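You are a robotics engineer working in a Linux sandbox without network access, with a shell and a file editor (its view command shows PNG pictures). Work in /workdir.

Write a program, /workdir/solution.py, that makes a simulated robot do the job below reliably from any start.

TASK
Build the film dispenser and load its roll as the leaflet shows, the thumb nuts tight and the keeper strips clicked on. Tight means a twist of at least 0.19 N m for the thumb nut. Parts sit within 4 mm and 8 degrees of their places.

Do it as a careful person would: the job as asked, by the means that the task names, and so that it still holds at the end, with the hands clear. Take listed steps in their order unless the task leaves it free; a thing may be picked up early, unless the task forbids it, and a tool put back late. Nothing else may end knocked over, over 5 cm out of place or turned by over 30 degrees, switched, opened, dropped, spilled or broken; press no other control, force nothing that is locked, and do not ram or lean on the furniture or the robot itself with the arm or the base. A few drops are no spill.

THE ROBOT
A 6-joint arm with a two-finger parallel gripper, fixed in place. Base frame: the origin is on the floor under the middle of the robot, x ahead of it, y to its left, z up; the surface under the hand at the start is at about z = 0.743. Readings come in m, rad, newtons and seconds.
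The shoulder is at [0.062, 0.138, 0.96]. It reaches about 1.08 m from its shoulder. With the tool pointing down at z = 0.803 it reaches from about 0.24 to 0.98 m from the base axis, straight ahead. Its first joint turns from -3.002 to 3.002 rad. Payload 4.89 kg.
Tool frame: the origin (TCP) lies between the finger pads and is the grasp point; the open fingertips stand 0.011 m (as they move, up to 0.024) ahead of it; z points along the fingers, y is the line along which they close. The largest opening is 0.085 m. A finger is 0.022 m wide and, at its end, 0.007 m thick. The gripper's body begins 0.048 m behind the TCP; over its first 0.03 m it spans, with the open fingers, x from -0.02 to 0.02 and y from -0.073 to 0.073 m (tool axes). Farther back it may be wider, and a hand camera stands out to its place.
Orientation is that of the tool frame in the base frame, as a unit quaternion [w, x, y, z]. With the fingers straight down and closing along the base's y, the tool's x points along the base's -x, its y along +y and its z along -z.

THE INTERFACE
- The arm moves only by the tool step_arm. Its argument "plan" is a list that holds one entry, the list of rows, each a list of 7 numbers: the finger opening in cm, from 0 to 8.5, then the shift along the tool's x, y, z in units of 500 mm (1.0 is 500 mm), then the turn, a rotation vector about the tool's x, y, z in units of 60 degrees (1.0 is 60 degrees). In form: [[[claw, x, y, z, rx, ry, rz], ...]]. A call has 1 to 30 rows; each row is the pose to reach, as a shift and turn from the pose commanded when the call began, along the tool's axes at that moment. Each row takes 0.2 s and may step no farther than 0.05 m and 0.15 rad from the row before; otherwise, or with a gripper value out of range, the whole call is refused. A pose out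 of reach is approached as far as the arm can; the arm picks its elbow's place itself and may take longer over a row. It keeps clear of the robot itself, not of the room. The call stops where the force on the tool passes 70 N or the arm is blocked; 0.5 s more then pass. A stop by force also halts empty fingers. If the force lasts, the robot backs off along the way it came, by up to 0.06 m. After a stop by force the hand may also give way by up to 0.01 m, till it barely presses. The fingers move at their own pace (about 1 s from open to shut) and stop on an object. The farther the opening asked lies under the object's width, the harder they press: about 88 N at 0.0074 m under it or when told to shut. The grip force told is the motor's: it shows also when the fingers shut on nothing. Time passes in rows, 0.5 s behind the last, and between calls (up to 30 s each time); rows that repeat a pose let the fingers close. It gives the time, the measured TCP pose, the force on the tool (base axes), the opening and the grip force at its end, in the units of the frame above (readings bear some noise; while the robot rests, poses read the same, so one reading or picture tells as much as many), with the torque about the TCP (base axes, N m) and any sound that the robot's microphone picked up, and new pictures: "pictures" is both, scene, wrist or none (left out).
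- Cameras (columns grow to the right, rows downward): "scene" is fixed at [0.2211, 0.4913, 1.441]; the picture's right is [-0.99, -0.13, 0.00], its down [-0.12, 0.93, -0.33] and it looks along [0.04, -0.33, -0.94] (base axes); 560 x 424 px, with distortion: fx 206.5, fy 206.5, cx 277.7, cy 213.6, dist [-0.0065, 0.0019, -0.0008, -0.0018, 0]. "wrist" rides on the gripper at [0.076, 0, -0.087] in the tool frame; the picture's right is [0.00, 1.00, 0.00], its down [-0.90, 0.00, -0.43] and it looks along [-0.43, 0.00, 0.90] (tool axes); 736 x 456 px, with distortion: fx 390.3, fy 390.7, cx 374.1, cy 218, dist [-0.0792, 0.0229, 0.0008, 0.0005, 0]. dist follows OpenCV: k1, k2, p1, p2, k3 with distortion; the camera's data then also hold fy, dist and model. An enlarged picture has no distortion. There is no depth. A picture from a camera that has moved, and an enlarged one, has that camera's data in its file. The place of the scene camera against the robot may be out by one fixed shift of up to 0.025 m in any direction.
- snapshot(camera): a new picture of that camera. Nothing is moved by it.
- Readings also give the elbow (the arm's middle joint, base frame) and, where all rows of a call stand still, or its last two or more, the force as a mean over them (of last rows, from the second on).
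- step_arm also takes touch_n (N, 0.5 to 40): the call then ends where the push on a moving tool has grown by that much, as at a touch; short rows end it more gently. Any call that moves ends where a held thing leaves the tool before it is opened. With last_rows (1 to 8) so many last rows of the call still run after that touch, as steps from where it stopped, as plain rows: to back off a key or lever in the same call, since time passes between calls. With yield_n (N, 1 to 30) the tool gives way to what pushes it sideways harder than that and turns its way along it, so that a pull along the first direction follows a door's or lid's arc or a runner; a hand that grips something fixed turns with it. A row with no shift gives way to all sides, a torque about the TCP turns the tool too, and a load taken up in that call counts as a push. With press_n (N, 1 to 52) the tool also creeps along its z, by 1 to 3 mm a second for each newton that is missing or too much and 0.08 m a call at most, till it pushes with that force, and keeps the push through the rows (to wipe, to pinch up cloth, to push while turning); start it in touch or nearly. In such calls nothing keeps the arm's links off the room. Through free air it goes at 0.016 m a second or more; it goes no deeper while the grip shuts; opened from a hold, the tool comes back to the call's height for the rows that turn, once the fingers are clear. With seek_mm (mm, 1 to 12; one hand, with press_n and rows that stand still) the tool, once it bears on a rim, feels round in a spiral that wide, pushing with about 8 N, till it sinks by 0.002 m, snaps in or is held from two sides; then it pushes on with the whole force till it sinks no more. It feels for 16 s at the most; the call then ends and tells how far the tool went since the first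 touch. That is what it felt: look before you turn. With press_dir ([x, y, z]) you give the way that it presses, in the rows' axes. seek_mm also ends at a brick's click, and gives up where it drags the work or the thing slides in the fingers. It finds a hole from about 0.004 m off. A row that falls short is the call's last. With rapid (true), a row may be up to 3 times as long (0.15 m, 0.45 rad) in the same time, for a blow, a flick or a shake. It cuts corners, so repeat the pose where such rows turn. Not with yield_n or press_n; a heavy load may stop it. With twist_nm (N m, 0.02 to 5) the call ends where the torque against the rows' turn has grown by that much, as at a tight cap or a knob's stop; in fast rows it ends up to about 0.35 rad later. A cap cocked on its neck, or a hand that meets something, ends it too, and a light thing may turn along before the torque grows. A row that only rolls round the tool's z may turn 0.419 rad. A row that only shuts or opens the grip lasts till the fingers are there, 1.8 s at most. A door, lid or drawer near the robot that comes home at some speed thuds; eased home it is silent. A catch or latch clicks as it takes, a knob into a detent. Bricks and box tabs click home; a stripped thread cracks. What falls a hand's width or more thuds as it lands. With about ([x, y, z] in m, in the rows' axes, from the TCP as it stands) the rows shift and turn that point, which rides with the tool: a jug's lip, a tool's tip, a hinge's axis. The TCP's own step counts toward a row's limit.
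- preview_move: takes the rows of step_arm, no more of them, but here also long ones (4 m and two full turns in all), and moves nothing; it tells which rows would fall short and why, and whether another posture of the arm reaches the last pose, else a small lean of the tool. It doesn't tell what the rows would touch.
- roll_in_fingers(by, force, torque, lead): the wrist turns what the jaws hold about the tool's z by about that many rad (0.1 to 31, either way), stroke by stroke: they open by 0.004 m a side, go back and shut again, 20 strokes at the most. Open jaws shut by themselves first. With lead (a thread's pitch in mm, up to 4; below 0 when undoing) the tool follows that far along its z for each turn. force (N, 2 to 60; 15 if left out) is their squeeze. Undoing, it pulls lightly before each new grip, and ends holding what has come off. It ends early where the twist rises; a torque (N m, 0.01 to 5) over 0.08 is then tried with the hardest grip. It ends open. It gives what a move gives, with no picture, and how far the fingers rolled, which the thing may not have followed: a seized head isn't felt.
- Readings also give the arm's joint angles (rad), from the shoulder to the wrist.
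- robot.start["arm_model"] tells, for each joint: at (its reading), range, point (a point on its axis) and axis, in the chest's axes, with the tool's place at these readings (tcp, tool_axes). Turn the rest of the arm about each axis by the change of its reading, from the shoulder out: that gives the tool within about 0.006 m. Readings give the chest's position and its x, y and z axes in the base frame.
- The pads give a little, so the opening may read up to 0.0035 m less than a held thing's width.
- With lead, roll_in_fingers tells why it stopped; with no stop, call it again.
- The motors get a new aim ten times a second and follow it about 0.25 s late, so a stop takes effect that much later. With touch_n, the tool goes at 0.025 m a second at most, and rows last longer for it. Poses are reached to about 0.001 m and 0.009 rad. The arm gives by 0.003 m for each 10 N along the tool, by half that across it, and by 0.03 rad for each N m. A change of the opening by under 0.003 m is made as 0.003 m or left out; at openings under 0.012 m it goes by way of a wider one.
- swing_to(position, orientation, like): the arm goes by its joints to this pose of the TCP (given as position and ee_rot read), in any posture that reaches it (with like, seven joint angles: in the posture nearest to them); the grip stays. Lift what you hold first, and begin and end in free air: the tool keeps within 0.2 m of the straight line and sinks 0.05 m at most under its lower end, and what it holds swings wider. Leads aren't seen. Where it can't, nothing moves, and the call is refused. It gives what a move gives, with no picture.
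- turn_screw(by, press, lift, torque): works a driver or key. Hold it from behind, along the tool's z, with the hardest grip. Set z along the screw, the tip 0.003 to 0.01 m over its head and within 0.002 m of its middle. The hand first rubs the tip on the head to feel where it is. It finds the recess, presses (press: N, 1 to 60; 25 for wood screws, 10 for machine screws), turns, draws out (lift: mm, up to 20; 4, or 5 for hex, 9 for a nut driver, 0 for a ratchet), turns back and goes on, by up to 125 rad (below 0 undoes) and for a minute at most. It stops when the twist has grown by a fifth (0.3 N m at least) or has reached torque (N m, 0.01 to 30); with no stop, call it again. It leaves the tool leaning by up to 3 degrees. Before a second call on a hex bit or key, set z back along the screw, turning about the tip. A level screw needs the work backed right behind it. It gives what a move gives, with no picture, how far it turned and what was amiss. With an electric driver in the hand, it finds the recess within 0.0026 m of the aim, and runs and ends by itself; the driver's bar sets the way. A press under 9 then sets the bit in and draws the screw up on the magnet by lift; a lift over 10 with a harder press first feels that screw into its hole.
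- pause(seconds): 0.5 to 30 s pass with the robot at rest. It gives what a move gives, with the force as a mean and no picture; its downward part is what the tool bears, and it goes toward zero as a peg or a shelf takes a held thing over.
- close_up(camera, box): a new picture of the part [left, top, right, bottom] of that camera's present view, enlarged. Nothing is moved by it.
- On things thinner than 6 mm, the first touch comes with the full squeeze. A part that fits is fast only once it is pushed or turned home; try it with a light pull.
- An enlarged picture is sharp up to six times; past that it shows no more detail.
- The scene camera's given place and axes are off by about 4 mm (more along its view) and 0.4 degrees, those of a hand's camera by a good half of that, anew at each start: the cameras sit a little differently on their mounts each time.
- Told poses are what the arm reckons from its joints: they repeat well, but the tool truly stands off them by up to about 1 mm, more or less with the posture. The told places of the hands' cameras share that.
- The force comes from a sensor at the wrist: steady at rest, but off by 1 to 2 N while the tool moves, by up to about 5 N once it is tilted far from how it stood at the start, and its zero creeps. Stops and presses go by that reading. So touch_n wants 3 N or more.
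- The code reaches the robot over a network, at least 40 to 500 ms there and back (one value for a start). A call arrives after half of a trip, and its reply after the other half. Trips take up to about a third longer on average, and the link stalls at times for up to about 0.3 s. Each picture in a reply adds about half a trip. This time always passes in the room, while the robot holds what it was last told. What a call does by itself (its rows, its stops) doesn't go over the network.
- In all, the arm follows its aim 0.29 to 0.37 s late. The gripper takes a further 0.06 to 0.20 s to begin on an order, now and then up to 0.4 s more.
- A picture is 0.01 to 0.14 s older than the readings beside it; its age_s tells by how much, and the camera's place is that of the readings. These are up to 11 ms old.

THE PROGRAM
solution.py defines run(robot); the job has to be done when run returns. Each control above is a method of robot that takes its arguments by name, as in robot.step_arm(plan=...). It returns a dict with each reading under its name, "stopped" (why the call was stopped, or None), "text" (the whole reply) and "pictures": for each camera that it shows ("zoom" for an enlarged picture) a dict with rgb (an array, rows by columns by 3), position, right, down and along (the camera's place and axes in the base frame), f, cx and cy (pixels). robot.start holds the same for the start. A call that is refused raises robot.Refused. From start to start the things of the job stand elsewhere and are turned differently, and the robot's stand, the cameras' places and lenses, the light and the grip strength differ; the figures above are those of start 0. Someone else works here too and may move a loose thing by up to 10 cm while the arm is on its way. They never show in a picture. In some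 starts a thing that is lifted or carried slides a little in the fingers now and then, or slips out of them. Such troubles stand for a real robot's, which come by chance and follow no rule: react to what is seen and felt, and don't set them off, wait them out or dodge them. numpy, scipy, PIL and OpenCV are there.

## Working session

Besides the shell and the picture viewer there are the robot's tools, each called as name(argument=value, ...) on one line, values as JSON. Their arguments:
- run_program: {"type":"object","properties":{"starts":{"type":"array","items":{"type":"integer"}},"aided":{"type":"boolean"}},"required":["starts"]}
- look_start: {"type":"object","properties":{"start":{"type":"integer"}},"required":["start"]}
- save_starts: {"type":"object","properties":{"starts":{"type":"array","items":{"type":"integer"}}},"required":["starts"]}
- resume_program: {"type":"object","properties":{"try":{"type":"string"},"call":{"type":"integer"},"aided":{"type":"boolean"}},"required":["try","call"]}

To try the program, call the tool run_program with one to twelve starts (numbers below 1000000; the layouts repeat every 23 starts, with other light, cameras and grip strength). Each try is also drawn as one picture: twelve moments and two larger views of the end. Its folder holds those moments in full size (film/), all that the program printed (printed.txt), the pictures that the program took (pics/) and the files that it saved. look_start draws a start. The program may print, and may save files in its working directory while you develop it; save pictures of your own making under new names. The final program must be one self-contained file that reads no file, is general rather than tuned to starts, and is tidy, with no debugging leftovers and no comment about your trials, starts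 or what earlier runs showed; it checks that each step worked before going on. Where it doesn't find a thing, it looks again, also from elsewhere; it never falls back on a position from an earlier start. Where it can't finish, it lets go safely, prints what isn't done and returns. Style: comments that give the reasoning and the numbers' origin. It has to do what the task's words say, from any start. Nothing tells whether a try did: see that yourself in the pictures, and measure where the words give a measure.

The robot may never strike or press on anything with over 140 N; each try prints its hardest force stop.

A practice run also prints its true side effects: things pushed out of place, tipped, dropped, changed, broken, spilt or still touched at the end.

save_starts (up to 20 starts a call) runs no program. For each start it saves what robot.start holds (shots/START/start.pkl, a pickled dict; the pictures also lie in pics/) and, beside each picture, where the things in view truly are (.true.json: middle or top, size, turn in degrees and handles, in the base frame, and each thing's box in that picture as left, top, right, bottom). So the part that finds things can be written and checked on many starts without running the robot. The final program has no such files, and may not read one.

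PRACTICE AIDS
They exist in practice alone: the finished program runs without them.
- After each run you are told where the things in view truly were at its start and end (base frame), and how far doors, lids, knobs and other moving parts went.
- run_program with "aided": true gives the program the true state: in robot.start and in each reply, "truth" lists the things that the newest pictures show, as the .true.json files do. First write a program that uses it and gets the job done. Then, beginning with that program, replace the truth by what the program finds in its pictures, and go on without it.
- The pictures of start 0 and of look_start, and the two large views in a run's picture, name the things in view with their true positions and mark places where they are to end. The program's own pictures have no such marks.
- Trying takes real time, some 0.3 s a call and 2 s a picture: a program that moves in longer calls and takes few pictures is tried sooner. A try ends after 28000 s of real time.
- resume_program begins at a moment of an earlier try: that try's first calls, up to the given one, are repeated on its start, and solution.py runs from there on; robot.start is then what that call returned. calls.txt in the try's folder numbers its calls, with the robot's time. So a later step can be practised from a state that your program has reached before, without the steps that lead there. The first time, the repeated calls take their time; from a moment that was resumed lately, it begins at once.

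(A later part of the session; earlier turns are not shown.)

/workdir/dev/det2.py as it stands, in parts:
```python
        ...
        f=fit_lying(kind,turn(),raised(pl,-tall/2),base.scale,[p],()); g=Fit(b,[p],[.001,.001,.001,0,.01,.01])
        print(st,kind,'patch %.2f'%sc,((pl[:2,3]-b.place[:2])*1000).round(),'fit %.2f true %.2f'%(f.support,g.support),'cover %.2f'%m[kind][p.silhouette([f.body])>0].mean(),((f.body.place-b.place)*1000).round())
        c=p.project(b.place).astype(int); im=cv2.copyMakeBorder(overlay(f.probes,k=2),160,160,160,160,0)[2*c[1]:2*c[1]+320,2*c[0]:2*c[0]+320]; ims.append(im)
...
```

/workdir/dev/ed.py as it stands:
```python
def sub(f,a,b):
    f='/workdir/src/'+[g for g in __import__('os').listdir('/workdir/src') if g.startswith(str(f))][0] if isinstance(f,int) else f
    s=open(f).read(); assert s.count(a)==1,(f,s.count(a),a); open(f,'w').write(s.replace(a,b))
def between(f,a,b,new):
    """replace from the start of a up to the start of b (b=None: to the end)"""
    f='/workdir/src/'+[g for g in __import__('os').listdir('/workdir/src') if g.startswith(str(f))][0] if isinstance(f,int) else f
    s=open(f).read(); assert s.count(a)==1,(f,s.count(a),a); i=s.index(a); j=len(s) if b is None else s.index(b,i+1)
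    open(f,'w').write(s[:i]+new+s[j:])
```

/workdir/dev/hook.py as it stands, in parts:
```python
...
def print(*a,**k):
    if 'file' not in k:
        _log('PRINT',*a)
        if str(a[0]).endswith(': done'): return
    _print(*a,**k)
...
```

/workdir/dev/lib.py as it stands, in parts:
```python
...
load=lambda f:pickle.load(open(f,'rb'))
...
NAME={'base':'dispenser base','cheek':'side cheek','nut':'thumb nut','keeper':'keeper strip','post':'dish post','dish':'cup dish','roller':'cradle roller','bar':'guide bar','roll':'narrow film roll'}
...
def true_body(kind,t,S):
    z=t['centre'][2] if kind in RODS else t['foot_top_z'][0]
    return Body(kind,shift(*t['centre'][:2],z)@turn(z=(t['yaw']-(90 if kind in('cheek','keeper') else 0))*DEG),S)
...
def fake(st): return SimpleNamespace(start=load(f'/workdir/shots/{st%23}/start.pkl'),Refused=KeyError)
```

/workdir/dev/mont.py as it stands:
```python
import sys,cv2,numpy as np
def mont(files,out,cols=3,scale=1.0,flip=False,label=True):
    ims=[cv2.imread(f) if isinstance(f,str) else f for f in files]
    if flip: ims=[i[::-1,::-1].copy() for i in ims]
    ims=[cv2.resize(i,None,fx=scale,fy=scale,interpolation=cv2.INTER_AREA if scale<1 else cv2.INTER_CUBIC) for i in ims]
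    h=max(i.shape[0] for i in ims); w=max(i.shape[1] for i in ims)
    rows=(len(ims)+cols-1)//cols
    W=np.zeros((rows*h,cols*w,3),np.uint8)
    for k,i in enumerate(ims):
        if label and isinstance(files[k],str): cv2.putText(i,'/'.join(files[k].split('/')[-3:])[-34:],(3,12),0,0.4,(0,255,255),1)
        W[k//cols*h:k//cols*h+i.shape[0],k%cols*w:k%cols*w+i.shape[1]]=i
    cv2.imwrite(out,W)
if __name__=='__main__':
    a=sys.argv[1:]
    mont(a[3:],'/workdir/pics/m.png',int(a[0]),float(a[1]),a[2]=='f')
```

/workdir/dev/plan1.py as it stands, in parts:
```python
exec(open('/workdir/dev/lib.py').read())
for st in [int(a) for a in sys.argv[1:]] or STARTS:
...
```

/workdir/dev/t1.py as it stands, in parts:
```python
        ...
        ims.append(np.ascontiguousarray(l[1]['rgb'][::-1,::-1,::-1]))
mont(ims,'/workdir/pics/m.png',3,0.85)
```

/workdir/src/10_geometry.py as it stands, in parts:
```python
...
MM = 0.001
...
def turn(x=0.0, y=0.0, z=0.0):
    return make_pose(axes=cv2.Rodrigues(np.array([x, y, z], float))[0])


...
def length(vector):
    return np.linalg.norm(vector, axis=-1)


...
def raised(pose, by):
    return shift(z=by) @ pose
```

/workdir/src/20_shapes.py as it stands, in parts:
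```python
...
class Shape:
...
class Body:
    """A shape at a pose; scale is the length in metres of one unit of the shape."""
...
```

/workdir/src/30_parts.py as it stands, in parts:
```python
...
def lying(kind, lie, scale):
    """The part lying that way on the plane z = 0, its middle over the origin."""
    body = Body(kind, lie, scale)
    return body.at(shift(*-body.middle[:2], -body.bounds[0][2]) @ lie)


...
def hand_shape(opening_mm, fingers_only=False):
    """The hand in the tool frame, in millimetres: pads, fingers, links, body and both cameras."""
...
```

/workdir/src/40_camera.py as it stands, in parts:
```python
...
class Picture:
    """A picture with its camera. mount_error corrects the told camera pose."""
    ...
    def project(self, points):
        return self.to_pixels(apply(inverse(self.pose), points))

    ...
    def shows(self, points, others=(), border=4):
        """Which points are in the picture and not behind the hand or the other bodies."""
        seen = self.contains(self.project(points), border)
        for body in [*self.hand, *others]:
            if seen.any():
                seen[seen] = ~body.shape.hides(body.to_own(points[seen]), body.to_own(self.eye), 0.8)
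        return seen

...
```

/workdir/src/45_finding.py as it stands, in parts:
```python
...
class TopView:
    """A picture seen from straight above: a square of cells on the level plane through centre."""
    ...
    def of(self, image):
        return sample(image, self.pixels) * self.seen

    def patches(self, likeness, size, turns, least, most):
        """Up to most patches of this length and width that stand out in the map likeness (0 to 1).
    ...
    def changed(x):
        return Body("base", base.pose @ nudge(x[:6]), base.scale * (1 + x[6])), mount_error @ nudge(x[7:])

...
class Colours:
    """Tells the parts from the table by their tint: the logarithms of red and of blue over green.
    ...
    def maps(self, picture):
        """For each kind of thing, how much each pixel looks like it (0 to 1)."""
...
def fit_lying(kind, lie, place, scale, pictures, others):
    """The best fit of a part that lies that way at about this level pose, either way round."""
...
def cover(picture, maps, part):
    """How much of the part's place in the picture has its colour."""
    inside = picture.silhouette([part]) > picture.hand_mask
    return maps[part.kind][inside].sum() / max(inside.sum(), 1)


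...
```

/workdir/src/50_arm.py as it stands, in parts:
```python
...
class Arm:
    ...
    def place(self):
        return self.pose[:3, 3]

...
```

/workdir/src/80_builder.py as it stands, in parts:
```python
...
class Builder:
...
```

run_program(starts=[0,1,2,3], aided=true)

```text
start 0: the program ran to its end; ended at 1194 s after 567 calls; force stops 0; side effects: none; picture: runs/026_start0/film.png
truly, at the start (base frame, m): dispenser base middle [0.573, 0.339, 0.758], turned -47.0 degrees; side cheek middle [0.459, 0.551, 0.764], turned -130.0 degrees; side cheek middle [0.445, 0.708, 0.764], turned -57.0 degrees; cradle roller middle [0.792, 0.083, 0.764], turned -45.0 degrees; guide bar middle [0.717, 0.007, 0.759], turned -45.0 degrees; cradle roller middle [0.835, 0.127, 0.764], turned -45.0 degrees; guide bar middle [0.752, 0.043, 0.759], turned -45.0 degrees; narrow film roll middle [0.793, 0.375, 0.764], turned -48.0 degrees; dish post middle [0.388, 0.749, 0.761], turned 160.0 degrees; cup dish middle [0.319, 0.371, 0.754], turned -36.0 degrees; thumb nut middle [0.28, 0.695, 0.751], turned -57.0 degrees; thumb nut middle [0.284, 0.456, 0.751], turned 172.0 degrees; thumb nut middle [0.573, 0.597, 0.751], turned 11.0 degrees; thumb nut middle [0.217, 0.521, 0.751], turned 29.0 degrees; keeper strip middle [0.314, 0.571, 0.749], turned 132.0 degrees; keeper strip middle [0.538, 0.147, 0.749], turned 35.0 degrees
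truly, at the end (base frame, m): dispenser base middle [0.573, 0.339, 0.758], turned -47.0 degrees; side cheek middle [0.523, 0.446, 0.775], turned 133.0 degrees; side cheek middle [0.676, 0.282, 0.775], turned -47.0 degrees; cradle roller middle [0.614, 0.378, 0.777], turned -47.0 degrees; guide bar middle [0.635, 0.398, 0.783], turned -47.0 degrees; cradle roller middle [0.585, 0.351, 0.777], turned -47.0 degrees; guide bar middle [0.563, 0.33, 0.783], turned -47.0 degrees; narrow film roll middle [0.599, 0.364, 0.802], turned -47.0 degrees; dish post middle [0.523, 0.292, 0.771], turned 114.0 degrees; cup dish middle [0.523, 0.292, 0.794], turned -68.0 degrees; thumb nut middle [0.49, 0.434, 0.766], turned 150.0 degrees; thumb nut middle [0.708, 0.293, 0.766], turned 5.0 degrees; thumb nut middle [0.662, 0.25, 0.766], turned -135.0 degrees; thumb nut middle [0.536, 0.478, 0.766], turned -113.0 degrees; keeper strip middle [0.541, 0.427, 0.798], turned 133.0 degrees; keeper strip middle [0.658, 0.301, 0.798], turned 133.0 degrees
The dispenser is built and loaded.
calls 567 clock 1193.0 wall 841 cpu 62

start 1: the program ran to its end; ended at 2037 s after 1206 calls; force stops 0; side effects: none; picture: runs/026_start1/film.png
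truly, at the start (base frame, m): dispenser base middle [0.599, 0.331, 0.748], turned -48.0 degrees; side cheek middle [0.472, 0.55, 0.755], turned 124.0 degrees; side cheek middle [0.429, 0.728, 0.755], turned -137.0 degrees; cradle roller middle [0.795, 0.115, 0.754], turned -45.0 degrees; guide bar middle [0.646, 0.031, 0.739], turned 126.0 degrees; cradle roller middle [0.884, 0.105, 0.753], turned -43.0 degrees; guide bar middle [0.776, 0.043, 0.749], turned -63.0 degrees; narrow film roll middle [0.936, 0.269, 0.758], turned 28.0 degrees; cup dish middle [0.294, 0.535, 0.744], turned 40.0 degrees; thumb nut middle [0.303, 0.423, 0.741], turned 65.0 degrees; thumb nut middle [0.385, 0.595, 0.741], turned 141.0 degrees; thumb nut middle [0.36, 0.65, 0.741], turned -81.0 degrees; thumb nut middle [0.424, 0.438, 0.741], turned 121.0 degrees; keeper strip middle [0.367, 0.292, 0.739], turned 43.0 degrees; keeper strip middle [0.511, 0.169, 0.739], turned -130.0 degrees
truly, at the end (base frame, m): dispenser base middle [0.598, 0.331, 0.748], turned -47.0 degrees; side cheek middle [0.547, 0.446, 0.766], turned 132.0 degrees; side cheek middle [0.709, 0.269, 0.766], turned -47.0 degrees; cradle roller middle [0.613, 0.343, 0.769], turned -48.0 degrees; guide bar middle [0.668, 0.393, 0.775], turned 133.0 degrees; cradle roller middle [0.644, 0.371, 0.769], turned -48.0 degrees; guide bar middle [0.776, 0.043, 0.749], turned -63.0 degrees; narrow film roll middle [0.936, 0.269, 0.758], turned 28.0 degrees; cup dish middle [0.294, 0.535, 0.744], turned 40.0 degrees; thumb nut middle [0.561, 0.481, 0.757], turned -57.0 degrees; thumb nut middle [0.744, 0.28, 0.757], turned -35.0 degrees; thumb nut middle [0.51, 0.434, 0.757], turned 94.0 degrees; thumb nut middle [0.694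, 0.234, 0.757], turned 7.0 degrees; keeper strip middle [0.367, 0.292, 0.739], turned 43.0 degrees; keeper strip middle [0.511, 0.169, 0.739], turned -130.0 degrees; leaflet middle [0.75, 0.552, 0.867], turned -43.0 degrees
front left nut: it could not be lined up
front left nut: it could not be lined up
front left nut: it could not be lined up
front left nut: it could not be lined up
front bar: no bar was found
front bar: no bar was found
front bar: no bar was found
front bar: no bar was found
front bar: no bar was found
front bar: no bar was found
front bar: no bar was found
front bar: no bar was found
front bar: giving up
Not done: front bar, left keeper, right keeper, film roll, post, dish
calls 1206 clock 2036.9 wall 1664 cpu 354

start 2: the program ran to its end; ended at 1003 s after 525 calls; force stops 0; side effects: none; picture: runs/026_start2/film.png
truly, at the start (base frame, m): dispenser base middle [0.635, 0.281, 0.758], turned -51.0 degrees; side cheek middle [0.446, 0.495, 0.765], turned -167.0 degrees; side cheek middle [0.499, 0.63, 0.765], turned 48.0 degrees; cradle roller middle [0.854, 0.076, 0.764], turned -36.0 degrees; guide bar middle [0.669, 0.005, 0.749], turned -34.0 degrees; cradle roller middle [0.888, 0.123, 0.764], turned -36.0 degrees; guide bar middle [0.823, 0.032, 0.759], turned -36.0 degrees; narrow film roll middle [0.987, 0.241, 0.767], turned 22.0 degrees; dish post middle [0.29, 0.586, 0.761], turned -89.0 degrees; cup dish middle [0.341, 0.434, 0.754], turned -117.0 degrees; thumb nut middle [0.255, 0.512, 0.752], turned -155.0 degrees; thumb nut middle [0.357, 0.57, 0.752], turned 123.0 degrees; thumb nut middle [0.337, 0.612, 0.752], turned 145.0 degrees; thumb nut middle [0.41, 0.604, 0.752], turned 75.0 degrees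; keeper strip middle [0.439, 0.242, 0.749], turned 15.0 degrees; keeper strip middle [0.572, 0.108, 0.749], turned 46.0 degrees
truly, at the end (base frame, m): dispenser base middle [0.635, 0.281, 0.758], turned -51.0 degrees; side cheek middle [0.593, 0.393, 0.775], turned 129.0 degrees; side cheek middle [0.735, 0.217, 0.775], turned -51.0 degrees; cradle roller middle [0.68, 0.317, 0.778], turned -51.0 degrees; guide bar middle [0.703, 0.335, 0.784], turned -51.0 degrees; cradle roller middle [0.648, 0.292, 0.778], turned -51.0 degrees; guide bar middle [0.626, 0.273, 0.784], turned -51.0 degrees; narrow film roll middle [0.665, 0.304, 0.803], turned -51.0 degrees; dish post middle [0.581, 0.238, 0.771], turned -140.0 degrees; cup dish middle [0.581, 0.239, 0.795], turned -153.0 degrees; thumb nut middle [0.559, 0.383, 0.767], turned 39.0 degrees; thumb nut middle [0.718, 0.185, 0.767], turned -33.0 degrees; thumb nut middle [0.768, 0.225, 0.767], turned -30.0 degrees; thumb nut middle [0.608, 0.424, 0.767], turned -63.0 degrees; keeper strip middle [0.718, 0.238, 0.798], turned -51.0 degrees; keeper strip middle [0.609, 0.372, 0.798], turned 129.0 degrees
The dispenser is built and loaded.
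calls 525 clock 1003.1 wall 740 cpu 53

start 3: the program ran to its end; ended at 1209 s after 708 calls; force stops 0; side effects: fd keeper is still touched; picture: runs/026_start3/film.png
truly, at the start (base frame, m): dispenser base middle [0.606, 0.461, 0.759], turned -36.0 degrees; side cheek middle [0.419, 0.787, 0.766], turned 20.0 degrees; side cheek middle [0.203, 0.797, 0.766], turned 75.0 degrees; cradle roller middle [0.734, 0.15, 0.754], turned -43.0 degrees; guide bar middle [0.801, 0.188, 0.758], turned -36.0 degrees; cradle roller middle [0.91, 0.251, 0.764], turned -36.0 degrees; guide bar middle [0.827, 0.223, 0.758], turned -36.0 degrees; narrow film roll middle [0.925, 0.359, 0.774], turned -36.0 degrees; dish post middle [0.342, 0.583, 0.762], turned 131.0 degrees; cup dish middle [0.276, 0.502, 0.755], turned 92.0 degrees; thumb nut middle [0.354, 0.413, 0.752], turned -34.0 degrees; thumb nut middle [0.514, 0.72, 0.752], turned -31.0 degrees; thumb nut middle [0.399, 0.602, 0.752], turned -138.0 degrees; thumb nut middle [0.297, 0.697, 0.752], turned 88.0 degrees; keeper strip middle [0.421, 0.408, 0.749], turned 50.0 degrees; keeper strip middle [0.529, 0.296, 0.749], turned 51.0 degrees
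truly, at the end (base frame, m): dispenser base middle [0.582, 0.438, 0.759], turned -48.0 degrees; side cheek middle [0.693, 0.375, 0.777], turned -48.0 degrees; side cheek middle [0.531, 0.554, 0.777], turned 132.0 degrees; cradle roller middle [0.596, 0.45, 0.78], turned -48.0 degrees; guide bar middle [0.573, 0.427, 0.786], turned -48.0 degrees; cradle roller middle [0.628, 0.478, 0.78], turned -48.0 degrees; guide bar middle [0.651, 0.499, 0.786], turned -48.0 degrees; narrow film roll middle [0.925, 0.359, 0.774], turned -36.0 degrees; dish post middle [0.342, 0.583, 0.762], turned 131.0 degrees; cup dish middle [0.276, 0.502, 0.755], turned 92.0 degrees; thumb nut middle [0.677, 0.341, 0.768], turned 138.0 degrees; thumb nut middle [0.495, 0.542, 0.768], turned 165.0 degrees; thumb nut middle [0.727, 0.387, 0.768], turned 89.0 degrees; thumb nut middle [0.546, 0.588, 0.768], turned -74.0 degrees; keeper strip middle [0.549, 0.533, 0.801], turned 132.0 degrees; keeper strip middle [0.674, 0.396, 0.808], turned 132.0 degrees
front roller: the roller has been moved
front roller: the roller is not where it was
left keeper: it didn't go into its place
left keeper: it didn't go into its place
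right keeper: it didn't go into its place
right keeper: it didn't go into its place
right keeper: no room to set the part down
right keeper: no room to set the part down
right keeper: no room to set the part down
right keeper: no room to set the part down
right keeper: no room to set the part down
right keeper: no room to set the part down
right keeper: giving up
no room to set the part down
Not done: right keeper, film roll, post, dish
calls 708 clock 1208.5 wall 1079 cpu 116
```

```bash
cd /workdir && cat > dev/lg.sh <<'EOF'
# usage: lg.sh run_start from to [grep]
awk -v a=$2 -v b=$3 '{n=substr($1,2)+0; if(n>=a&&n<=b)print}' /workdir/runs/$1/log.txt | grep -E "${4:-.}" | sed -E 's/ +/ /g; s/\[ /[/g; s/ \]/]/g; s/stopped in row/stop/; s/: the force on the tool changed.*/ touch/; s/: the torque grew.*/ twist/; s/ [0-9]+s\]/]/; s/step_arm //; s/-?0\. /0 /g' | cut -c1-${W:-170}
EOF
sh dev/lg.sh 026_start2 0 165 | head -90
```

```text
[5] fit find_base base 0.77 n 421 [-3.7 -5.6 -13.6 0 0 19.6] err [3.3 0.3 -11.8] tilt 0 pic [5]
[5] fit find_base base 0.95 n 421 [3.8 5.6 -13.7 0 0 19.2] err [3.4 0.3 -11.9] tilt 0 pic [5]
[40] fit measure_base base 0.95 n 431 [-0.7 0.1 0.7 0 0 -0.5] err [3. 0.9 -11.2] tilt 0 pic [31]
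[40] fit measure_base base 0.75 n 431 [0.7 -0.1 0.8 0 0 0.2] err [3. 0.9 -11.2] tilt 0 pic [31]
[40] fit measure_base base 0.95 n 431 [0 0 0 -0.5 0.2 0.] err [3. 0.9 -11.2] tilt 0 pic [0]
[40] fit measure_base base 0.97 n 350 [0.1 -4.3 3.5 -0.8 0.6 1.] err [0.1 -1.7 -7.7] tilt 0 pic [0]
[40] fit measure_base base 0.92 n 389 [0.2 -0.1 -0.1 3. -1.8 0.9] err [0 0.5 0.3] tilt 0 pic [0]
[40] fit measure_base base 0.94 n 459 [0.1 1.7 0.7 -2. -0.6 -1.7] err [1.4 1.5 -4.8] tilt 0 pic [0]
[40] fit measure_base base 0.94 n 394 [-0.1 0.2 0 -1.4 -2. 1.5] err [0.1 0.7 2.6] tilt 0 pic [0]
[40] fit measure_base base 0.95 n 431 [0 0 0.3 0 0.1 -0.5] err [0 0.6 1.8] tilt 0 pic [0]
[40] fit measure_base base 0.97 n 349 [-0.2 -0.1 0.1 -0.5 -0.1 0.6] err [-0.2 0.7 1.6] tilt 0 pic [0]
[40] fit measure_base base 0.92 n 388 [0.1 0 -0.1 -0.1 -0.2 0.8] err [0 0.6 1.4] tilt 0 pic [0]
[40] fit measure_base base 0.95 n 448 [-0.1 0 0.1 -0.8 0.1 -1.1] err [0 0.7 1.6] tilt 0 pic [0]
[40] fit measure_base base 0.94 n 396 [0 0 0 -0.3 -0.2 1.] err [0 0.6 1.5] tilt 0 pic [0]
[43] {'touch_n': 4} [635.1 282.2 777.7] F [-0.7 0.2 0.3] Mz 0.01 w 0.0 69.0 ['stop 7 touch
[44] {'press_n': 4} [635.2 282.2 777.5] F [-1.8 -0.3 5.3] Mz 0.01 w 0.0 68.5 []
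[45] SETUP scale 1.0040 [635. 281.6 743.4] [('bar', 0.47), ('bar', 0.51), ('cheek', 0.62), ('cheek', 0.66), ('cheekL', 0.42), ('dish', 0.54), ('keeper', 0.81), ('keeper',
[45] grip cheek [499.1 629.3 765.3] r 0.77 cost 5.9 fits 1 lean 0 roll 1.5 open+18 t 0.2
[45] grip cheek [446.8 494.8 765.5] r 0.63 cost 0.2 fits 1 lean 0 roll -1.1 open+18 t 0.0
[50] fit fit_closely cheek 0.80 n 562 [0.2 0.1 0.1 0 0 0.1] err [0.1 0.5 -0.1] tilt 0 pic [48, 50]
[50] fit fit_closely cheek 0.81 n 562 [0.2 0.1 0.1 12. -1.8 1.6] err [0.1 0.4 -0.1] tilt 0 pic [48, 50]
[50] grip cheek [446.1 495.5 764.9] r 0.63 cost 0.2 fits 1 lean 0 roll -1.1 open+18 t 0.0
[52] fit pick cheek 0.88 n 389 [0.2 0.1 0 0 0 1.5] err [0 0.6 -0.1] tilt 0 pic [52]
[54] {'touch_n': 6} [472.2 501.6 792.8] F [0.1 -0.5 0.4] Mz 0.0 w 0.0256 0.0 []
[63] fit locate_held cheek 0.92 n 438 [1.2 0.2 -0.2 0.5 1.9 0.4] err [0.3 0.4 0.7] tilt 0 pic [63]
[63] fit locate_held cheek 0.91 n 438 [1.2 0.2 -0.5 2.3 1.7 0.8] err [0.3 0.3 1.] tilt 0 pic [63]
[63] fit locate_base base 1.00 n 73 [-0.1 0.1 0 0 0 0.4] err [0 0.7 2.] tilt 0 pic [63]
[68] {'touch_n': 4.5} [610.3 373. 803.3] F [-0.3 -0.2 -0.2] Mz 0.0 w 0.0076 92.1 ['stop 8 touch
[68] lower short 0.9
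[72] fit locate_base base 0.85 n 609 [-0.1 0.1 0 0 0 -2.4] err [0 0.9 2.] tilt 0 pic [72]
[72] fit locate_fitted cheek 0.81 n 310 [0.2 -0.2 -0.4 0 -0.4 -2.9] err [0 0 -0.7] tilt 0 pic [72]
[72] PRINT left cheek: done
[72] grip cheek [499.1 629.3 765.3] r 0.77 cost 5.9 fits 1 lean 0 roll 1.5 open+18 t 0.1
[76] fit fit_closely cheek 0.86 n 518 [-0.1 0 0.1 0 0 -0.2] err [-0.3 0.3 -0.] tilt 0 pic [74, 76]
[76] fit fit_closely cheek 0.86 n 518 [-0.1 0 0.2 1.9 -0.3 -0.2] err [-0.3 0.2 0.1] tilt 0 pic [74, 76]
[76] grip cheek [498.7 630.3 765.] r 0.77 cost 6.2 fits 1 lean 0 roll 1.5 open+11 t 0.1
[78] fit pick cheek 0.95 n 393 [0 -0.3 0 0 0 0.5] err [-0.5 0 -0.] tilt 0 pic [78]
[80] {'touch_n': 6} [481.4 610.3 792.4] F [-0.9 -0.2 0.8] Mz 0.02 w 0.0187 0.0 []
[87] fit locate_held cheek 0.91 n 428 [0 0 -0.1 -1. -2.4 1.4] err [-0.7 0.1 0.] tilt 0 pic [87]
[87] fit locate_held cheek 0.90 n 427 [0.1 0 -0.3 -0.8 -5.7 1.4] err [-0.7 0.1 0.2] tilt 0 pic [87]
[87] fit locate_base base 0.97 n 334 [0.2 -0.1 0 0 0 3.5] err [0.1 0.7 2.] tilt 0 pic [87]
[90] {'touch_n': 4.5} [718.5 237.8 803.] F [-0.4 0.5 -0.3] Mz 0.0 w 0.0076 92.7 ['stop 8 touch
[90] lower short 0.5
[95] fit locate_base base 0.89 n 490 [0.5 0.5 0 0 0 -1.2] err [0.8 0.6 2.] tilt 0 pic [95]
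[95] fit locate_fitted cheek 0.87 n 271 [-0.4 0 -0.4 0 -1.8 -3.6] err [0.8 0.3 -0.6] tilt 0 pic [95]
[95] PRINT right cheek: done
[95] grip nut [255.6 512.1 751.6] r 0.55 cost 0.0 fits 1 lean 0 roll -0.1 open+18 t 0.1
[95] grip nut [336.9 612.6 751.6] r 0.67 cost 0.0 fits 1 lean 0 roll -0.1 open+18 t 0.1
[95] grip nut [410 604.3 751.5] r 0.70 cost 0.0 fits 1 lean 0 roll 0.1 open+18 t 0.1
[95] grip nut [357.4 570.6 751.5] r 0.64 cost 0.0 fits 1 lean 0 roll -0.2 open+18 t 0.1
[99] fit fit_closely nut 0.91 n 116 [-0.1 -0.1 -0.2 0 0 0.] err [-0.1 0.2 -0.5] tilt 0 pic [97, 99]
[99] fit fit_closely nut 0.90 n 117 [0 -0.1 -0.4 7.3 -29.4 0.] err [0 0.2 -0.7] tilt 0 pic [97, 99]
[99] grip nut [409.9 604.2 751.5] r 0.70 cost 0.0 fits 1 lean 0 roll 0.1 open+18 t 0.1
[102] fit pick nut 0.91 n 76 [-0.1 0 0 0 0 0.] err [-0.2 0.2 -0.5] tilt 0 pic [102]
[104] {'touch_n': 6} [410.1 604.3 771.8] F [0.3 -0.3 0.5] Mz 0.01 w 0.042 0.1 []
[111] fit locate_held nut 0.79 n 70 [-0.3 0.3 1.6 1.2 9.9 -0.] err [1.1 0.6 -1.4] tilt 0 pic [111]
[111] fit locate_held nut 0.86 n 71 [-0.7 0.2 2.1 2.6 27.6 -0.1] err [1.4 0.7 -2.] tilt 0 pic [111]
[111] fit locate_base base 0.86 n 551 [-0.8 -0.2 0 0 0 -2.8] err [0.1 1.2 2.] tilt 0 pic [111]
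[113] {'touch_n': 4.5} [608.9 423.7 793.1] F [0.2 0.3 0.7] Mz 0.0 w 0.0244 60.6 ['stop 6 touch
[113] lower short 5.4
[119] {'touch_n': 6} [609.4 425.1 789.7] F [-0.1 -0.4 0.5] Mz 0.01 w 0.0331 0.3 []
[122] {'twist_nm': 0.12, 'press_n': 4} [609. 424.5 788.9] F [-3.8 -0.4 2.8] Mz 0.01 w 0.0244 26.4 []
[125] {'twist_nm': 0.12, 'press_n': 4} [608.8 424.5 786.6] F [-3.2 -0.5 2.6] Mz 0.02 w 0.0244 26.3 []
[127] {'twist_nm': 0.12} [609.1 424.5 784.8] F [-1.9 3.5 -0.3] Mz 0.02 w 0.0244 25.9 []
[129] {'twist_nm': 0.12} [608.7 424. 784.9] F [-3.1 0.5 0.] Mz 0.01 w 0.024 18.4 []
[131] {'twist_nm': 0.12} [608.7 424.1 784.9] F [-3. 0.6 0.1] Mz 0.02 w 0.024 17.5 []
[133] {'twist_nm': 0.12} [608.7 424.4 784.8] F [-3.6 0.5 -0.3] Mz 0.03 w 0.0236 17.3 []
[135] {'twist_nm': 0.12} [608.8 424.4 784.9] F [-2.8 -0.2 -0.4] Mz 0.01 w 0.0236 18.8 []
[137] {'twist_nm': 0.12} [607.1 423.9 784.4] F [-2.9 -1.1 0.] Mz -0.23 w 0.0236 21.4 ['stop 11 twist
[139] roll_in_fingers {'by': 2.0, 'force': 15, 'lead': 1.0, 'torque': 0.35} [607.9 423.6 784.6] F [-0.3 -0.4 0.2] Mz 0.0 w 0.0355 0.3 ['fingers rolled: 0.0', 'strokes: 2'
[143] fit locate_base base 0.81 n 641 [0.4 0.3 0 0 0 3.2] err [0.6 1.1 2.] tilt 0 pic [143]
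[143] fit locate_fitted nut 0.83 n 52 [0.2 0.1 -0.3 0 0.3 -0.] err [0.1 0.9 -1.4] tilt 0 pic [143]
[143] PRINT rear left nut: done
[143] grip nut [255.6 512.1 751.6] r 0.55 cost 0.0 fits 1 lean 0 roll -0.1 open+18 t 0.1
[143] grip nut [336.9 612.6 751.6] r 0.67 cost 0.0 fits 1 lean 0 roll -0.1 open+18 t 0.1
[143] grip nut [357.4 570.6 751.5] r 0.64 cost 0.0 fits 1 lean 0 roll -0.2 open+18 t 0.1
[147] fit fit_closely nut 0.91 n 120 [-0.3 0.1 0.3 0 0 0.] err [0.2 0.2 0.] tilt 0 pic [145, 147]
[147] fit fit_closely nut 0.93 n 120 [-0.3 0.1 0.6 3.1 -20.3 0.] err [0.3 0.2 0.3] tilt 0 pic [145, 147]
[147] grip nut [255.2 512.2 752.] r 0.55 cost 0.0 fits 1 lean 0 roll -0.1 open+18 t 0.1
[150] fit pick nut 0.95 n 75 [0.1 -0.1 0 0 0 0.] err [0.3 0.1 0.] tilt 0 pic [150]
[152] {'touch_n': 6} [254.8 511.9 772.2] F [-0.5 -0.4 0.5] Mz 0.03 w 0.042 0.3 []
[162] fit locate_held nut 0.83 n 70 [-0.3 -0.1 1.5 0.9 3.7 -0.] err [0.5 0.7 -1.5] tilt 0 pic [162]
[162] fit locate_held nut 0.87 n 70 [-0.7 -0.1 2.1 0.6 24.4 0.] err [0.9 0.8 -2.1] tilt 0 pic [162]
[162] fit locate_base base 0.84 n 483 [0 -0.6 0 0 0 -4.8] err [0.1 0.7 2.] tilt 0 pic [162]
[164] {'touch_n': 4.5} [559.1 383.5 793.] F [0.1 -0.5 1.2] Mz 0.01 w 0.0244 48.3 ['stop 6 touch
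[164] lower short 5.5
```

```bash
cd /workdir && grep -h "PRINT" runs/026_start1/log.txt | head -9; grep -h PRINT runs/026_start3/log.txt | sed -n '7,20p'; grep -h SETUP runs/026_*/log.txt | cut -c1-520
```

```text
[75 121s] PRINT left cheek: done
[102 166s] PRINT right cheek: done
[164 301s] PRINT rear left nut: done
[211 365s] PRINT front left nut: it could not be lined up
[266 447s] PRINT front left nut: it could not be lined up
[324 530s] PRINT front left nut: it could not be lined up
[382 613s] PRINT front left nut: it could not be lined up
[448 760s] PRINT front left nut: done
[506 889s] PRINT rear right nut: done
[357 736s] PRINT rear roller: done
[364 746s] PRINT front roller: the roller has been moved
[369 752s] PRINT front roller: the roller is not where it was
[405 805s] PRINT front roller: done
[427 838s] PRINT rear bar: done
[451 871s] PRINT front bar: done
[497 932s] PRINT left keeper: it didn't go into its place
[551 1002s] PRINT left keeper: it didn't go into its place
[599 1061s] PRINT left keeper: done
[655 1136s] PRINT right keeper: it didn't go into its place
[708 1208s] PRINT right keeper: it didn't go into its place
[708 1208s] PRINT right keeper: no room to set the part down
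[708 1208s] PRINT right keeper: no room to set the part down
[708 1208s] PRINT right keeper: no room to set the part down
[44 74s] SETUP scale 0.9976 [573.3 339.2 743. ] [('cheek', 0.53), ('cheek', 0.56), ('dish', 0.57), ('keeper', 0.76), ('keeper', 0.82), ('nut', 0.74), ('nut', 0.78), ('nut', 0.78), ('nut', 0.78), ('roll', 0.52), ('roller', 0.67), ('roller', 0.71)] cpu 24
[44 63s] SETUP scale 1.0754 [598.4 331.8 732.4] [('bar', 0.53), ('cheek', 0.59), ('cheek', 0.61), ('dish', 0.52), ('keeper', 0.67), ('keeper', 0.68), ('nut', 0.72), ('nut', 0.74), ('nut', 0.75), ('nut', 0.75), ('post', 0.56), ('roll', 0.49), ('roller', 0.62), ('roller', 0.67)] cpu 23
[45 67s] SETUP scale 1.0040 [635.  281.6 743.4] [('bar', 0.47), ('bar', 0.51), ('cheek', 0.62), ('cheek', 0.66), ('cheekL', 0.42), ('dish', 0.54), ('keeper', 0.81), ('keeper', 0.82), ('nut', 0.75), ('nut', 0.76), ('nut', 0.79), ('nut', 0.81), ('post', 0.54), ('roll', 0.52), ('roller', 0.68), ('roller', 0.7)] cpu 24
[45 60s] SETUP scale 1.0715 [606.4 461.4 742.6] [('cheek', 0.56), ('cheek', 0.64), ('dish', 0.53), ('keeper', 0.7), ('keeper', 0.76), ('nut', 0.69), ('nut', 0.71), ('nut', 0.71), ('nut', 0.72), ('post', 0.59), ('roll', 0.39), ('roller', 0.66), ('roller', 0.68)] cpu 20
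```

```bash
cd /workdir && sh dev/lg.sh 026_start1 178 190 fit | head -14; echo; sh dev/lg.sh 026_start3 452 490 | head -40; grep -h "lower short" runs/026_start[02]/log.txt | awk '{printf "%s ",$NF}'
```

```text
[180] fit locate_held nut 0.82 n 80 [-0.8 -0.2 0.4 -0.4 2.8 0.] err [0.4 1.2 -0.7] tilt 0 pic [180]
[180] fit locate_held nut 0.81 n 80 [-1. -0.2 0.7 -4.5 11.2 0.1] err [0.5 1.3 -1.] tilt 0 pic [180]
[180] fit locate_base base 0.61 n 510 [0.1 -0.3 0 0 0 -0.2] err [-0.1 0 2.2] tilt 0 pic [180]
[184] fit locate_held nut 0.79 n 80 [-0.1 0.4 -0.1 -1. 5. -0.] err [0.3 0.9 -1.2] tilt 0 pic [184]
[184] fit locate_held nut 0.76 n 80 [0.1 0.4 -0.3 -4.6 16.4 0.] err [0.1 0.8 -1.] tilt 0 pic [184]
[184] fit locate_base base 0.52 n 426 [-0.4 -0.1 0 0 0 -4.6] err [-0.4 0.2 2.2] tilt 0 pic [184]
[184] fit locate_base base 0.55 n 424 [-0.3 -0.1 0 0 0 -5.7] err [-0.4 0.1 2.2] tilt 0 pic [184]
[187] fit find_base_again base 0.47 n 833 [1.2 -4.1 0 0 0 11.4] err [-0.7 0.9 2.2] tilt 0 pic [187]
[187] fit find_base_again base 0.81 n 823 [-1.2 4.2 0 0 0 11.5] err [-0.7 1. 2.2] tilt 0 pic [187]
[187] fit find_base_again base 0.21 n 886 [-31.2 -4.5 0 0 0 -2.7] err [265. -288.6 2.2] tilt 0 pic [187]
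[187] fit find_base_again base 0.21 n 888 [31.5 3.4 0 0 0 -16.] err [264.4 -289.7 2.2] tilt 0 pic [187]
[190] fit locate_held nut 0.80 n 80 [0.1 -0.4 0.2 -1.3 4. 0.1] err [0 0.6 -0.5] tilt 1 pic [190]
[190] fit locate_held nut 0.86 n 80 [0.3 -0.4 0 -8.2 15.1 0.2] err [-0.2 0.5 -0.3] tilt 1 pic [190]
[190] fit locate_base base 0.49 n 428 [1. -0.4 0 0 0 -3.4] err [-0.4 0 2.2] tilt 0 pic [190]

[455] fit fit_closely keeper 0.98 n 260 [-0.5 0.4 0.3 0 0 1.] err [0.2 0.6 0.2] tilt 0 pic [453, 455]
[455] fit fit_closely keeper 0.99 n 260 [-0.5 0.4 0.5 -16.1 1.2 0.7] err [0.2 0.6 0.4] tilt 0 pic [453, 455]
[455] grip keeper [421.2 408.6 749.2] r 0.55 cost 0.2 fits 1 lean 0 roll 1.3 open+18 t 0.0
[458] fit pick keeper 0.98 n 193 [-0.2 0.7 0 0 0 -0.3] err [-0.2 -0.1 0.2] tilt 0 pic [458]
[461] {'touch_n': 6} [420.1 407.6 769.7] F [0.6 0 0.6] Mz 0.01 w 0.0324 0.6 []
[468] fit locate_held keeper 0.86 n 214 [0 -0.3 -0.2 -0.2 -2.2 4.9] err [0.2 0 -0.1] tilt 1 pic [468]
[468] fit locate_held keeper 0.87 n 212 [0.1 -0.3 -0.1 -0.9 -5.9 4.7] err [0.1 0 -0.2] tilt 1 pic [468]
[468] fit locate_base base 0.83 n 808 [-0.5 -0.4 0 0 0 5.9] err [1.2 0.9 1.3] tilt 0 pic [468]
[473] {'touch_n': 4.5} [559.6 537.3 822.1] F [0.5 0.8 -1.7] Mz -0.16 w 0.014 73.3 ['heard: snap', 'stop 4 touch
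[473] lower short -0.1
[474] {'press_n': 15} [559.6 537.4 822.1] F [-2.5 -5.2 14.4] Mz -0.04 w 0.014 73.1 []
[475] {'press_n': 28} [559.6 537.4 822.1] F [-5.3 -7.5 28.9] Mz -0.11 w 0.014 73.2 []
[476] {'press_n': 40} [559.6 537.4 822.1] F [-7.9 -9.7 41.1] Mz -0.09 w 0.014 73.4 []
[477] {'press_n': 52} [559.6 537.4 822.1] F [-10.4 -11.6 53.] Mz -0.09 w 0.014 72.3 []
[478] {} [557. 537.3 830.1] F [0.2 0.1 -0.2] Mz -0.02 w 0.014 72.7 ['heard: pop']
[480] fit locate_held keeper 0.83 n 218 [-0.1 0.1 0 -0.2 -0.1 1.7] err [0.6 0.4 -0.3] tilt 0 pic [480]
[480] fit locate_held keeper 0.79 n 213 [0.2 0.1 0.3 -1.1 -8.3 1.6] err [0.5 0.3 -0.6] tilt 0 pic [480]
[480] fit locate_base base 0.84 n 797 [-0.5 -0.2 0 0 0 3.9] err [0.7 1.1 1.3] tilt 0 pic [480]
[482] {'touch_n': 4.5} [558.3 537.3 822.2] F [-0.3 -0.7 -6.6] Mz -0.16 w 0.014 73.2 ['heard: snap', 'stop 4 touch
[482] lower short -0.0
[483] {'press_n': 15} [558.7 537.5 822.2] F [-5. -4.5 17.2] Mz -0.18 w 0.014 72.6 []
[484] {'press_n': 28} [558.7 537.6 822.2] F [-7.4 -6.3 29.2] Mz -0.15 w 0.014 72.8 []
[485] {'press_n': 40} [558.7 537.6 822.2] F [-9.8 -8. 39.3] Mz -0.23 w 0.014 72.7 []
[486] {'press_n': 52} [558.7 537.6 822.2] F [-12. -10.1 51.5] Mz -0.14 w 0.014 72.9 []
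[487] {} [556.9 536.7 829.4] F [0.4 -0.1 -0.3] Mz -0.03 w 0.014 72.7 ['heard: pop']
[489] fit locate_held keeper 0.86 n 211 [0.2 -0.3 -0.2 -0.1 -2.6 -0.4] err [1. 0.2 0.4] tilt 0 pic [489]
[489] fit locate_held keeper 0.84 n 210 [0.4 -0.3 0 -1.7 -11.4 -0.2] err [0.8 0 0.1] tilt 0 pic [489]
[489] fit locate_base base 0.78 n 795 [0.1 -0.5 0 0 0 3.6] err [1.5 0.8 1.3] tilt 0 pic [489]
1.1 0.7 6.7 7.5 7.0 7.0 1.3 1.2 1.4 0.9 1.4 1.3 1.0 -0.3 0.7 0.9 0.5 5.4 5.5 5.4 5.7 1.4 0.7 0.3 0.8 0.9 1.3 1.2 -0.2 0.3 
```

```bash
cd /workdir && cat >> dev/lib.py <<'EOF'
@functools.lru_cache(None)
def shots(run): return load(f'/workdir/runs/{run}/shots.pkl')
def shot(run,n,C=None):
    s=shots(run)[n]; d=dict(s['data']); d['rgb']=cv2.imread(glob.glob(f'/workdir/runs/{run}/pics/{n:03d}_*.png')[0])[:,:,::-1].copy()
    return Picture(d,s['C'] if C is None else C,[Body('hand',s['tool'],MM,hand_shape(int(round(s['width']/MM)),True))])
def state(run,n):
    """builder as it was at picture n"""
    s=shots(run)[n]; B=Builder(fake(int(run.split('start')[1]))); w=B.world; un=lambda t:t and Body(*t)
    w.base=un(s['base']); w.held=un(s['held']); w.fitted={k:un(v) for k,v in s['fitted'].items()}; w.loose={un(b):q for b,q in s['loose']}
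    sh=Shape(); sh.boxes=s['leaflet'][2]; w.leaflet=Body('leaflet',*s['leaflet'][:2],sh)
    if s['colours']: B.eyes.colours=Colours.__new__(Colours); vars(B.eyes.colours).update(s['colours'])
    B.eyes.bench=s['bench']; B.eyes.mount_error=s['C']; B.arm.pose=B.arm.commanded=s['tool']; B.arm.width=s['width']; return B
def truths(run,n,kind=None):
    s=shots(run)[n]; return [t for t in s['truth'] or [] if kind is None or t['name']==NAME[kind]]
EOF
cat > dev/t2.py <<'EOF'
exec(open('/workdir/dev/lib.py').read())
ims=[]
for run,n0 in (('026_start0',47),('026_start1',47),('026_start3',48)):
    n0=min(n for n in shots(run) if n>=n0); B=state(run,n0); w=B.world
    for n in [n for n in shots(run) if 5<n<31]:
        p=shot(run,n,B.eyes.mount_error); m=B.eyes.colours.maps(p)
        for t in truths(run,n,'bar'):
            b=true_body('bar',t,w.base.scale)
            if p.shows(b.skin,border=10).mean()<1: continue
            low,high=lying('bar',turn(),b.scale).bounds; long,wide,tall=high-low
            v=TopView(p,(*b.place[:2],w.table+tall/2),0.13,.002)
            pa=v.patches(v.of(m['bar']),(long,wide),45,0.1,3); sc,pl=min(pa,key=lambda e:length(e[1][:2,3]-b.place[:2]))
            f=fit_lying('bar',turn(),raised(pl,-tall/2),b.scale,[p],())
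            print(run,n,'patch %.2f'%sc,((pl[:2,3]-b.place[:2])*1000).round(),'fit %.2f'%f.support,'cover %.2f %.2f'%(cover(p,m,f.body),cover(p,m,b)),((f.body.place-b.place)*1000).round())
            c=p.project(b.place).astype(int); crop=lambda im:cv2.resize(cv2.copyMakeBorder(im,90,90,90,90,0)[c[1]:c[1]+180,c[0]:c[0]+180],None,fx=2,fy=2,interpolation=cv2.INTER_CUBIC)
            last=[crop(p.rgb[:,:,::-1].copy()),crop(cv2.cvtColor((m['bar']*255).astype(np.uint8),cv2.COLOR_GRAY2BGR))]
    ims.append(np.vstack(last))
o=cv2.imread('/workdir/runs/026_start1/o0184.jpg'); o=cv2.copyMakeBorder(o,0,720-456,0,0,0)
cv2.imwrite('/workdir/pics/m.png',np.hstack(ims+[o]))
EOF
python3 dev/t2.py
```

```text
Traceback (most recent call last):
  File "/workdir/dev/t2.py", line 6, in <module>
    p=shot(run,n,B.eyes.mount_error); m=B.eyes.colours.maps(p)
  File "<string>", line 56, in shot
IndexError: list index out of range
```

View /workdir/pics/m.png

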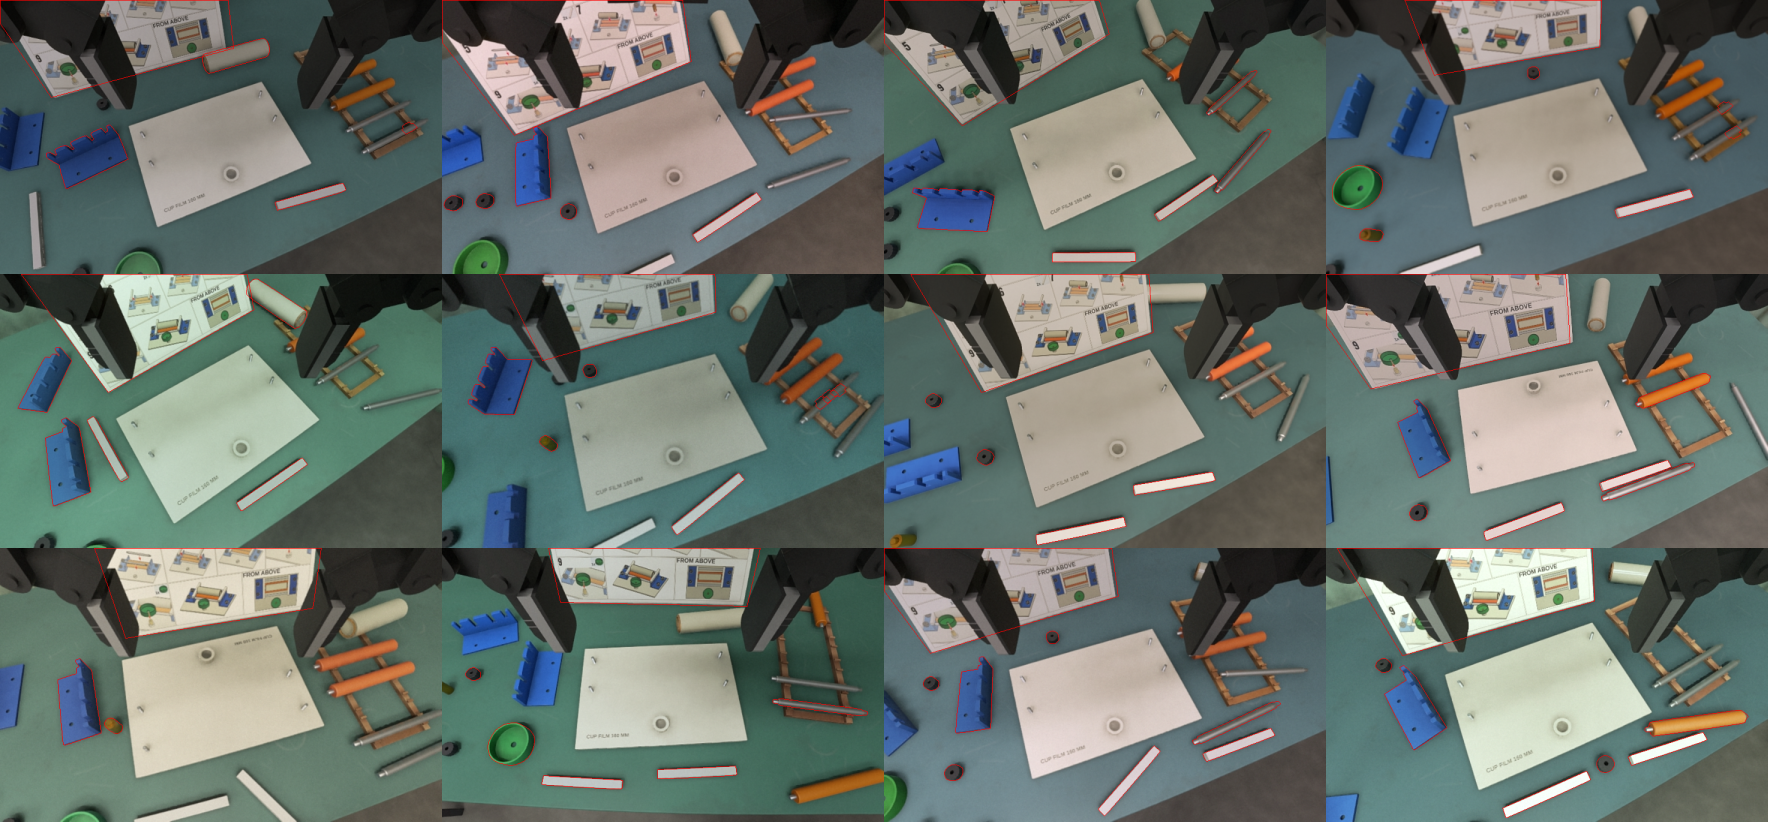

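```bash
cd /workdir && ls runs/026_start0/pics | grep png | tr '\n' ' ' | cut -c1-700; ls runs/026_start0/pics | wc -l; du -sh runs/026_start0 runs; df -h /workdir | tail -1
```

```text
000_scene.png 000_wrist.png 002_wrist.png 004_wrist.png 007_wrist.png 010_wrist.png 012_wrist.png 014_wrist.png 017_wrist.png 020_wrist.png 022_wrist.png 025_wrist.png 027_wrist.png 030_wrist.png 032_wrist.png 035_wrist.png 037_zoom.png 040_zoom.png 042_zoom.png 046_zoom.png 049_zoom.png 060_wrist.png 063_wrist.png 066_wrist.png 082_wrist.png 089_wrist.png 091_wrist.png 094_wrist.png 096_wrist.png 109_wrist.png 116_wrist.png 119_wrist.png 121_wrist.png 124_wrist.png 135_wrist.png 179_wrist.png 181_wrist.png 183_wrist.png 186_wrist.png 199_wrist.png 242_wrist.png 244_wrist.png 246_wrist.png 249_wrist.png 260_wrist.png 300_wrist.png 303_wrist.png 305_wrist.png 308_wrist.png 320_wrist.png 358_w
210
57M	runs/026_start0
1.1G	runs
/dev/vda        252G  2.6G   79G   4% /
```

```bash
cd /workdir && python3 - <<'EOF'
import pickle
for st in (0,1,3):
    s=pickle.load(open(f'/workdir/runs/026_start{st}/shots.pkl','rb')); print(list(s)[:28])
EOF
for s in 1 3; do ls runs/026_start$s/pics | grep png | head -28 | cut -c1-3| tr '\n' ' '; echo; done; head -12 runs/026_start0/calls.txt | tr '\n' ';'; ls runs/026_start1/pics | grep -c png; grep -c snapshot runs/026_start1/calls.txt
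```

```text
[2, 4, 6, 8, 10, 12, 14, 16, 18, 20, 22, 24, 26, 28, 30, 32, 34, 37, 39, 47, 49, 51, 64, 70, 72, 74, 76, 87]
[2, 4, 6, 8, 10, 12, 14, 16, 18, 20, 22, 24, 26, 28, 30, 32, 34, 37, 39, 47, 49, 51, 66, 75, 77, 79, 81, 94]
[3, 5, 7, 9, 11, 13, 15, 17, 19, 21, 23, 25, 27, 29, 31, 33, 35, 38, 40, 48, 50, 52, 62, 68, 70, 72, 74, 87]
000 000 002 005 007 010 012 014 017 019 021 024 026 029 031 033 036 038 041 045 047 058 060 063 080 091 093 096 
000 000 003 006 008 011 013 015 018 020 022 025 027 029 032 034 037 039 042 046 048 059 062 064 077 084 087 089 
1 1.8 s step_arm;2 2.1 s snapshot;3 4.8 s step_arm;4 5.2 s snapshot;5 8.8 s step_arm;6 9.1 s snapshot;7 11.4 s step_arm;8 11.7 s snapshot;9 14.0 s step_arm;10 14.2 s snapshot;11 16.4 s step_arm;12 16.7 s snapshot;421
414
```

```bash
cd /workdir && python3 - <<'EOF'
exec(open('/workdir/dev/ed.py').read())
sub('/workdir/dev/lib.py',"glob.glob(f'/workdir/runs/{run}/pics/{n:03d}_*.png')[0]","sorted(glob.glob(f'/workdir/runs/{run}/pics/*.png'),key=lambda f:int(f.split('/')[-1].split('_')[0]))[list(shots(run)).index(n)-len(shots(run))]")
EOF
python3 dev/t2.py
```

```text
026_start0 18 patch 0.73 [ 9. -3.] fit 0.58 cover 0.86 0.81 [ 7. -3. -7.]
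026_start0 20 patch 0.71 [ 9. -3.] fit 0.56 cover 0.83 0.84 [ 8. -2. -7.]
026_start0 22 patch 0.73 [3. 6.] fit 0.49 cover 0.77 0.88 [-2.  0. -6.]
026_start0 22 patch 0.79 [4. 7.] fit 0.36 cover 0.76 0.82 [ 2.  3. -7.]
026_start0 24 patch 0.78 [-0.  3.] fit 0.45 cover 0.92 0.91 [-0.  1. -2.]
026_start0 24 patch 0.76 [1. 4.] fit 0.36 cover 0.87 0.85 [ 1.  2. -4.]
026_start1 18 patch 0.76 [-1.  2.] fit 0.62 cover 0.89 0.88 [-1.  2.  1.]
026_start1 18 patch 0.69 [6. 1.] fit 0.42 cover 0.91 0.90 [ 5. -0. -7.]
026_start1 20 patch 0.76 [0. 3.] fit 0.48 cover 0.84 0.83 [-0.  2.  1.]
026_start1 22 patch 0.77 [-1.  4.] fit 0.45 cover 0.87 0.86 [-0.  3.  1.]
026_start1 22 patch 0.68 [7. 4.] fit 0.42 cover 0.92 0.87 [ 4.  5. -6.]
026_start1 24 patch 0.76 [-1.  2.] fit 0.65 cover 0.92 0.91 [-0.  2.  1.]
026_start1 24 patch 0.73 [4. 2.] fit 0.56 cover 0.97 0.92 [ 1.  3. -4.]
026_start3 19 patch 0.77 [ 8. -3.] fit 0.69 cover 0.91 0.89 [ 6. -4. -6.]
026_start3 19 patch 0.75 [ 9. -1.] fit 0.59 cover 0.94 0.90 [ 7. -2. -6.]
026_start3 21 patch 0.69 [ 9. -1.] fit 0.52 cover 0.90 0.88 [ 8. -1. -6.]
026_start3 23 patch 0.69 [4. 5.] fit 0.45 cover 0.84 0.93 [ 1. -0. -6.]
026_start3 23 patch 0.74 [5. 6.] fit 0.37 cover 0.88 0.85 [ 3.  2. -5.]
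026_start3 25 patch 0.78 [1. 4.] fit 0.53 cover 0.95 0.89 [ 2.  1. -3.]
026_start3 25 patch 0.77 [1. 4.] fit 0.44 cover 0.93 0.84 [ 2.  2. -2.]
```

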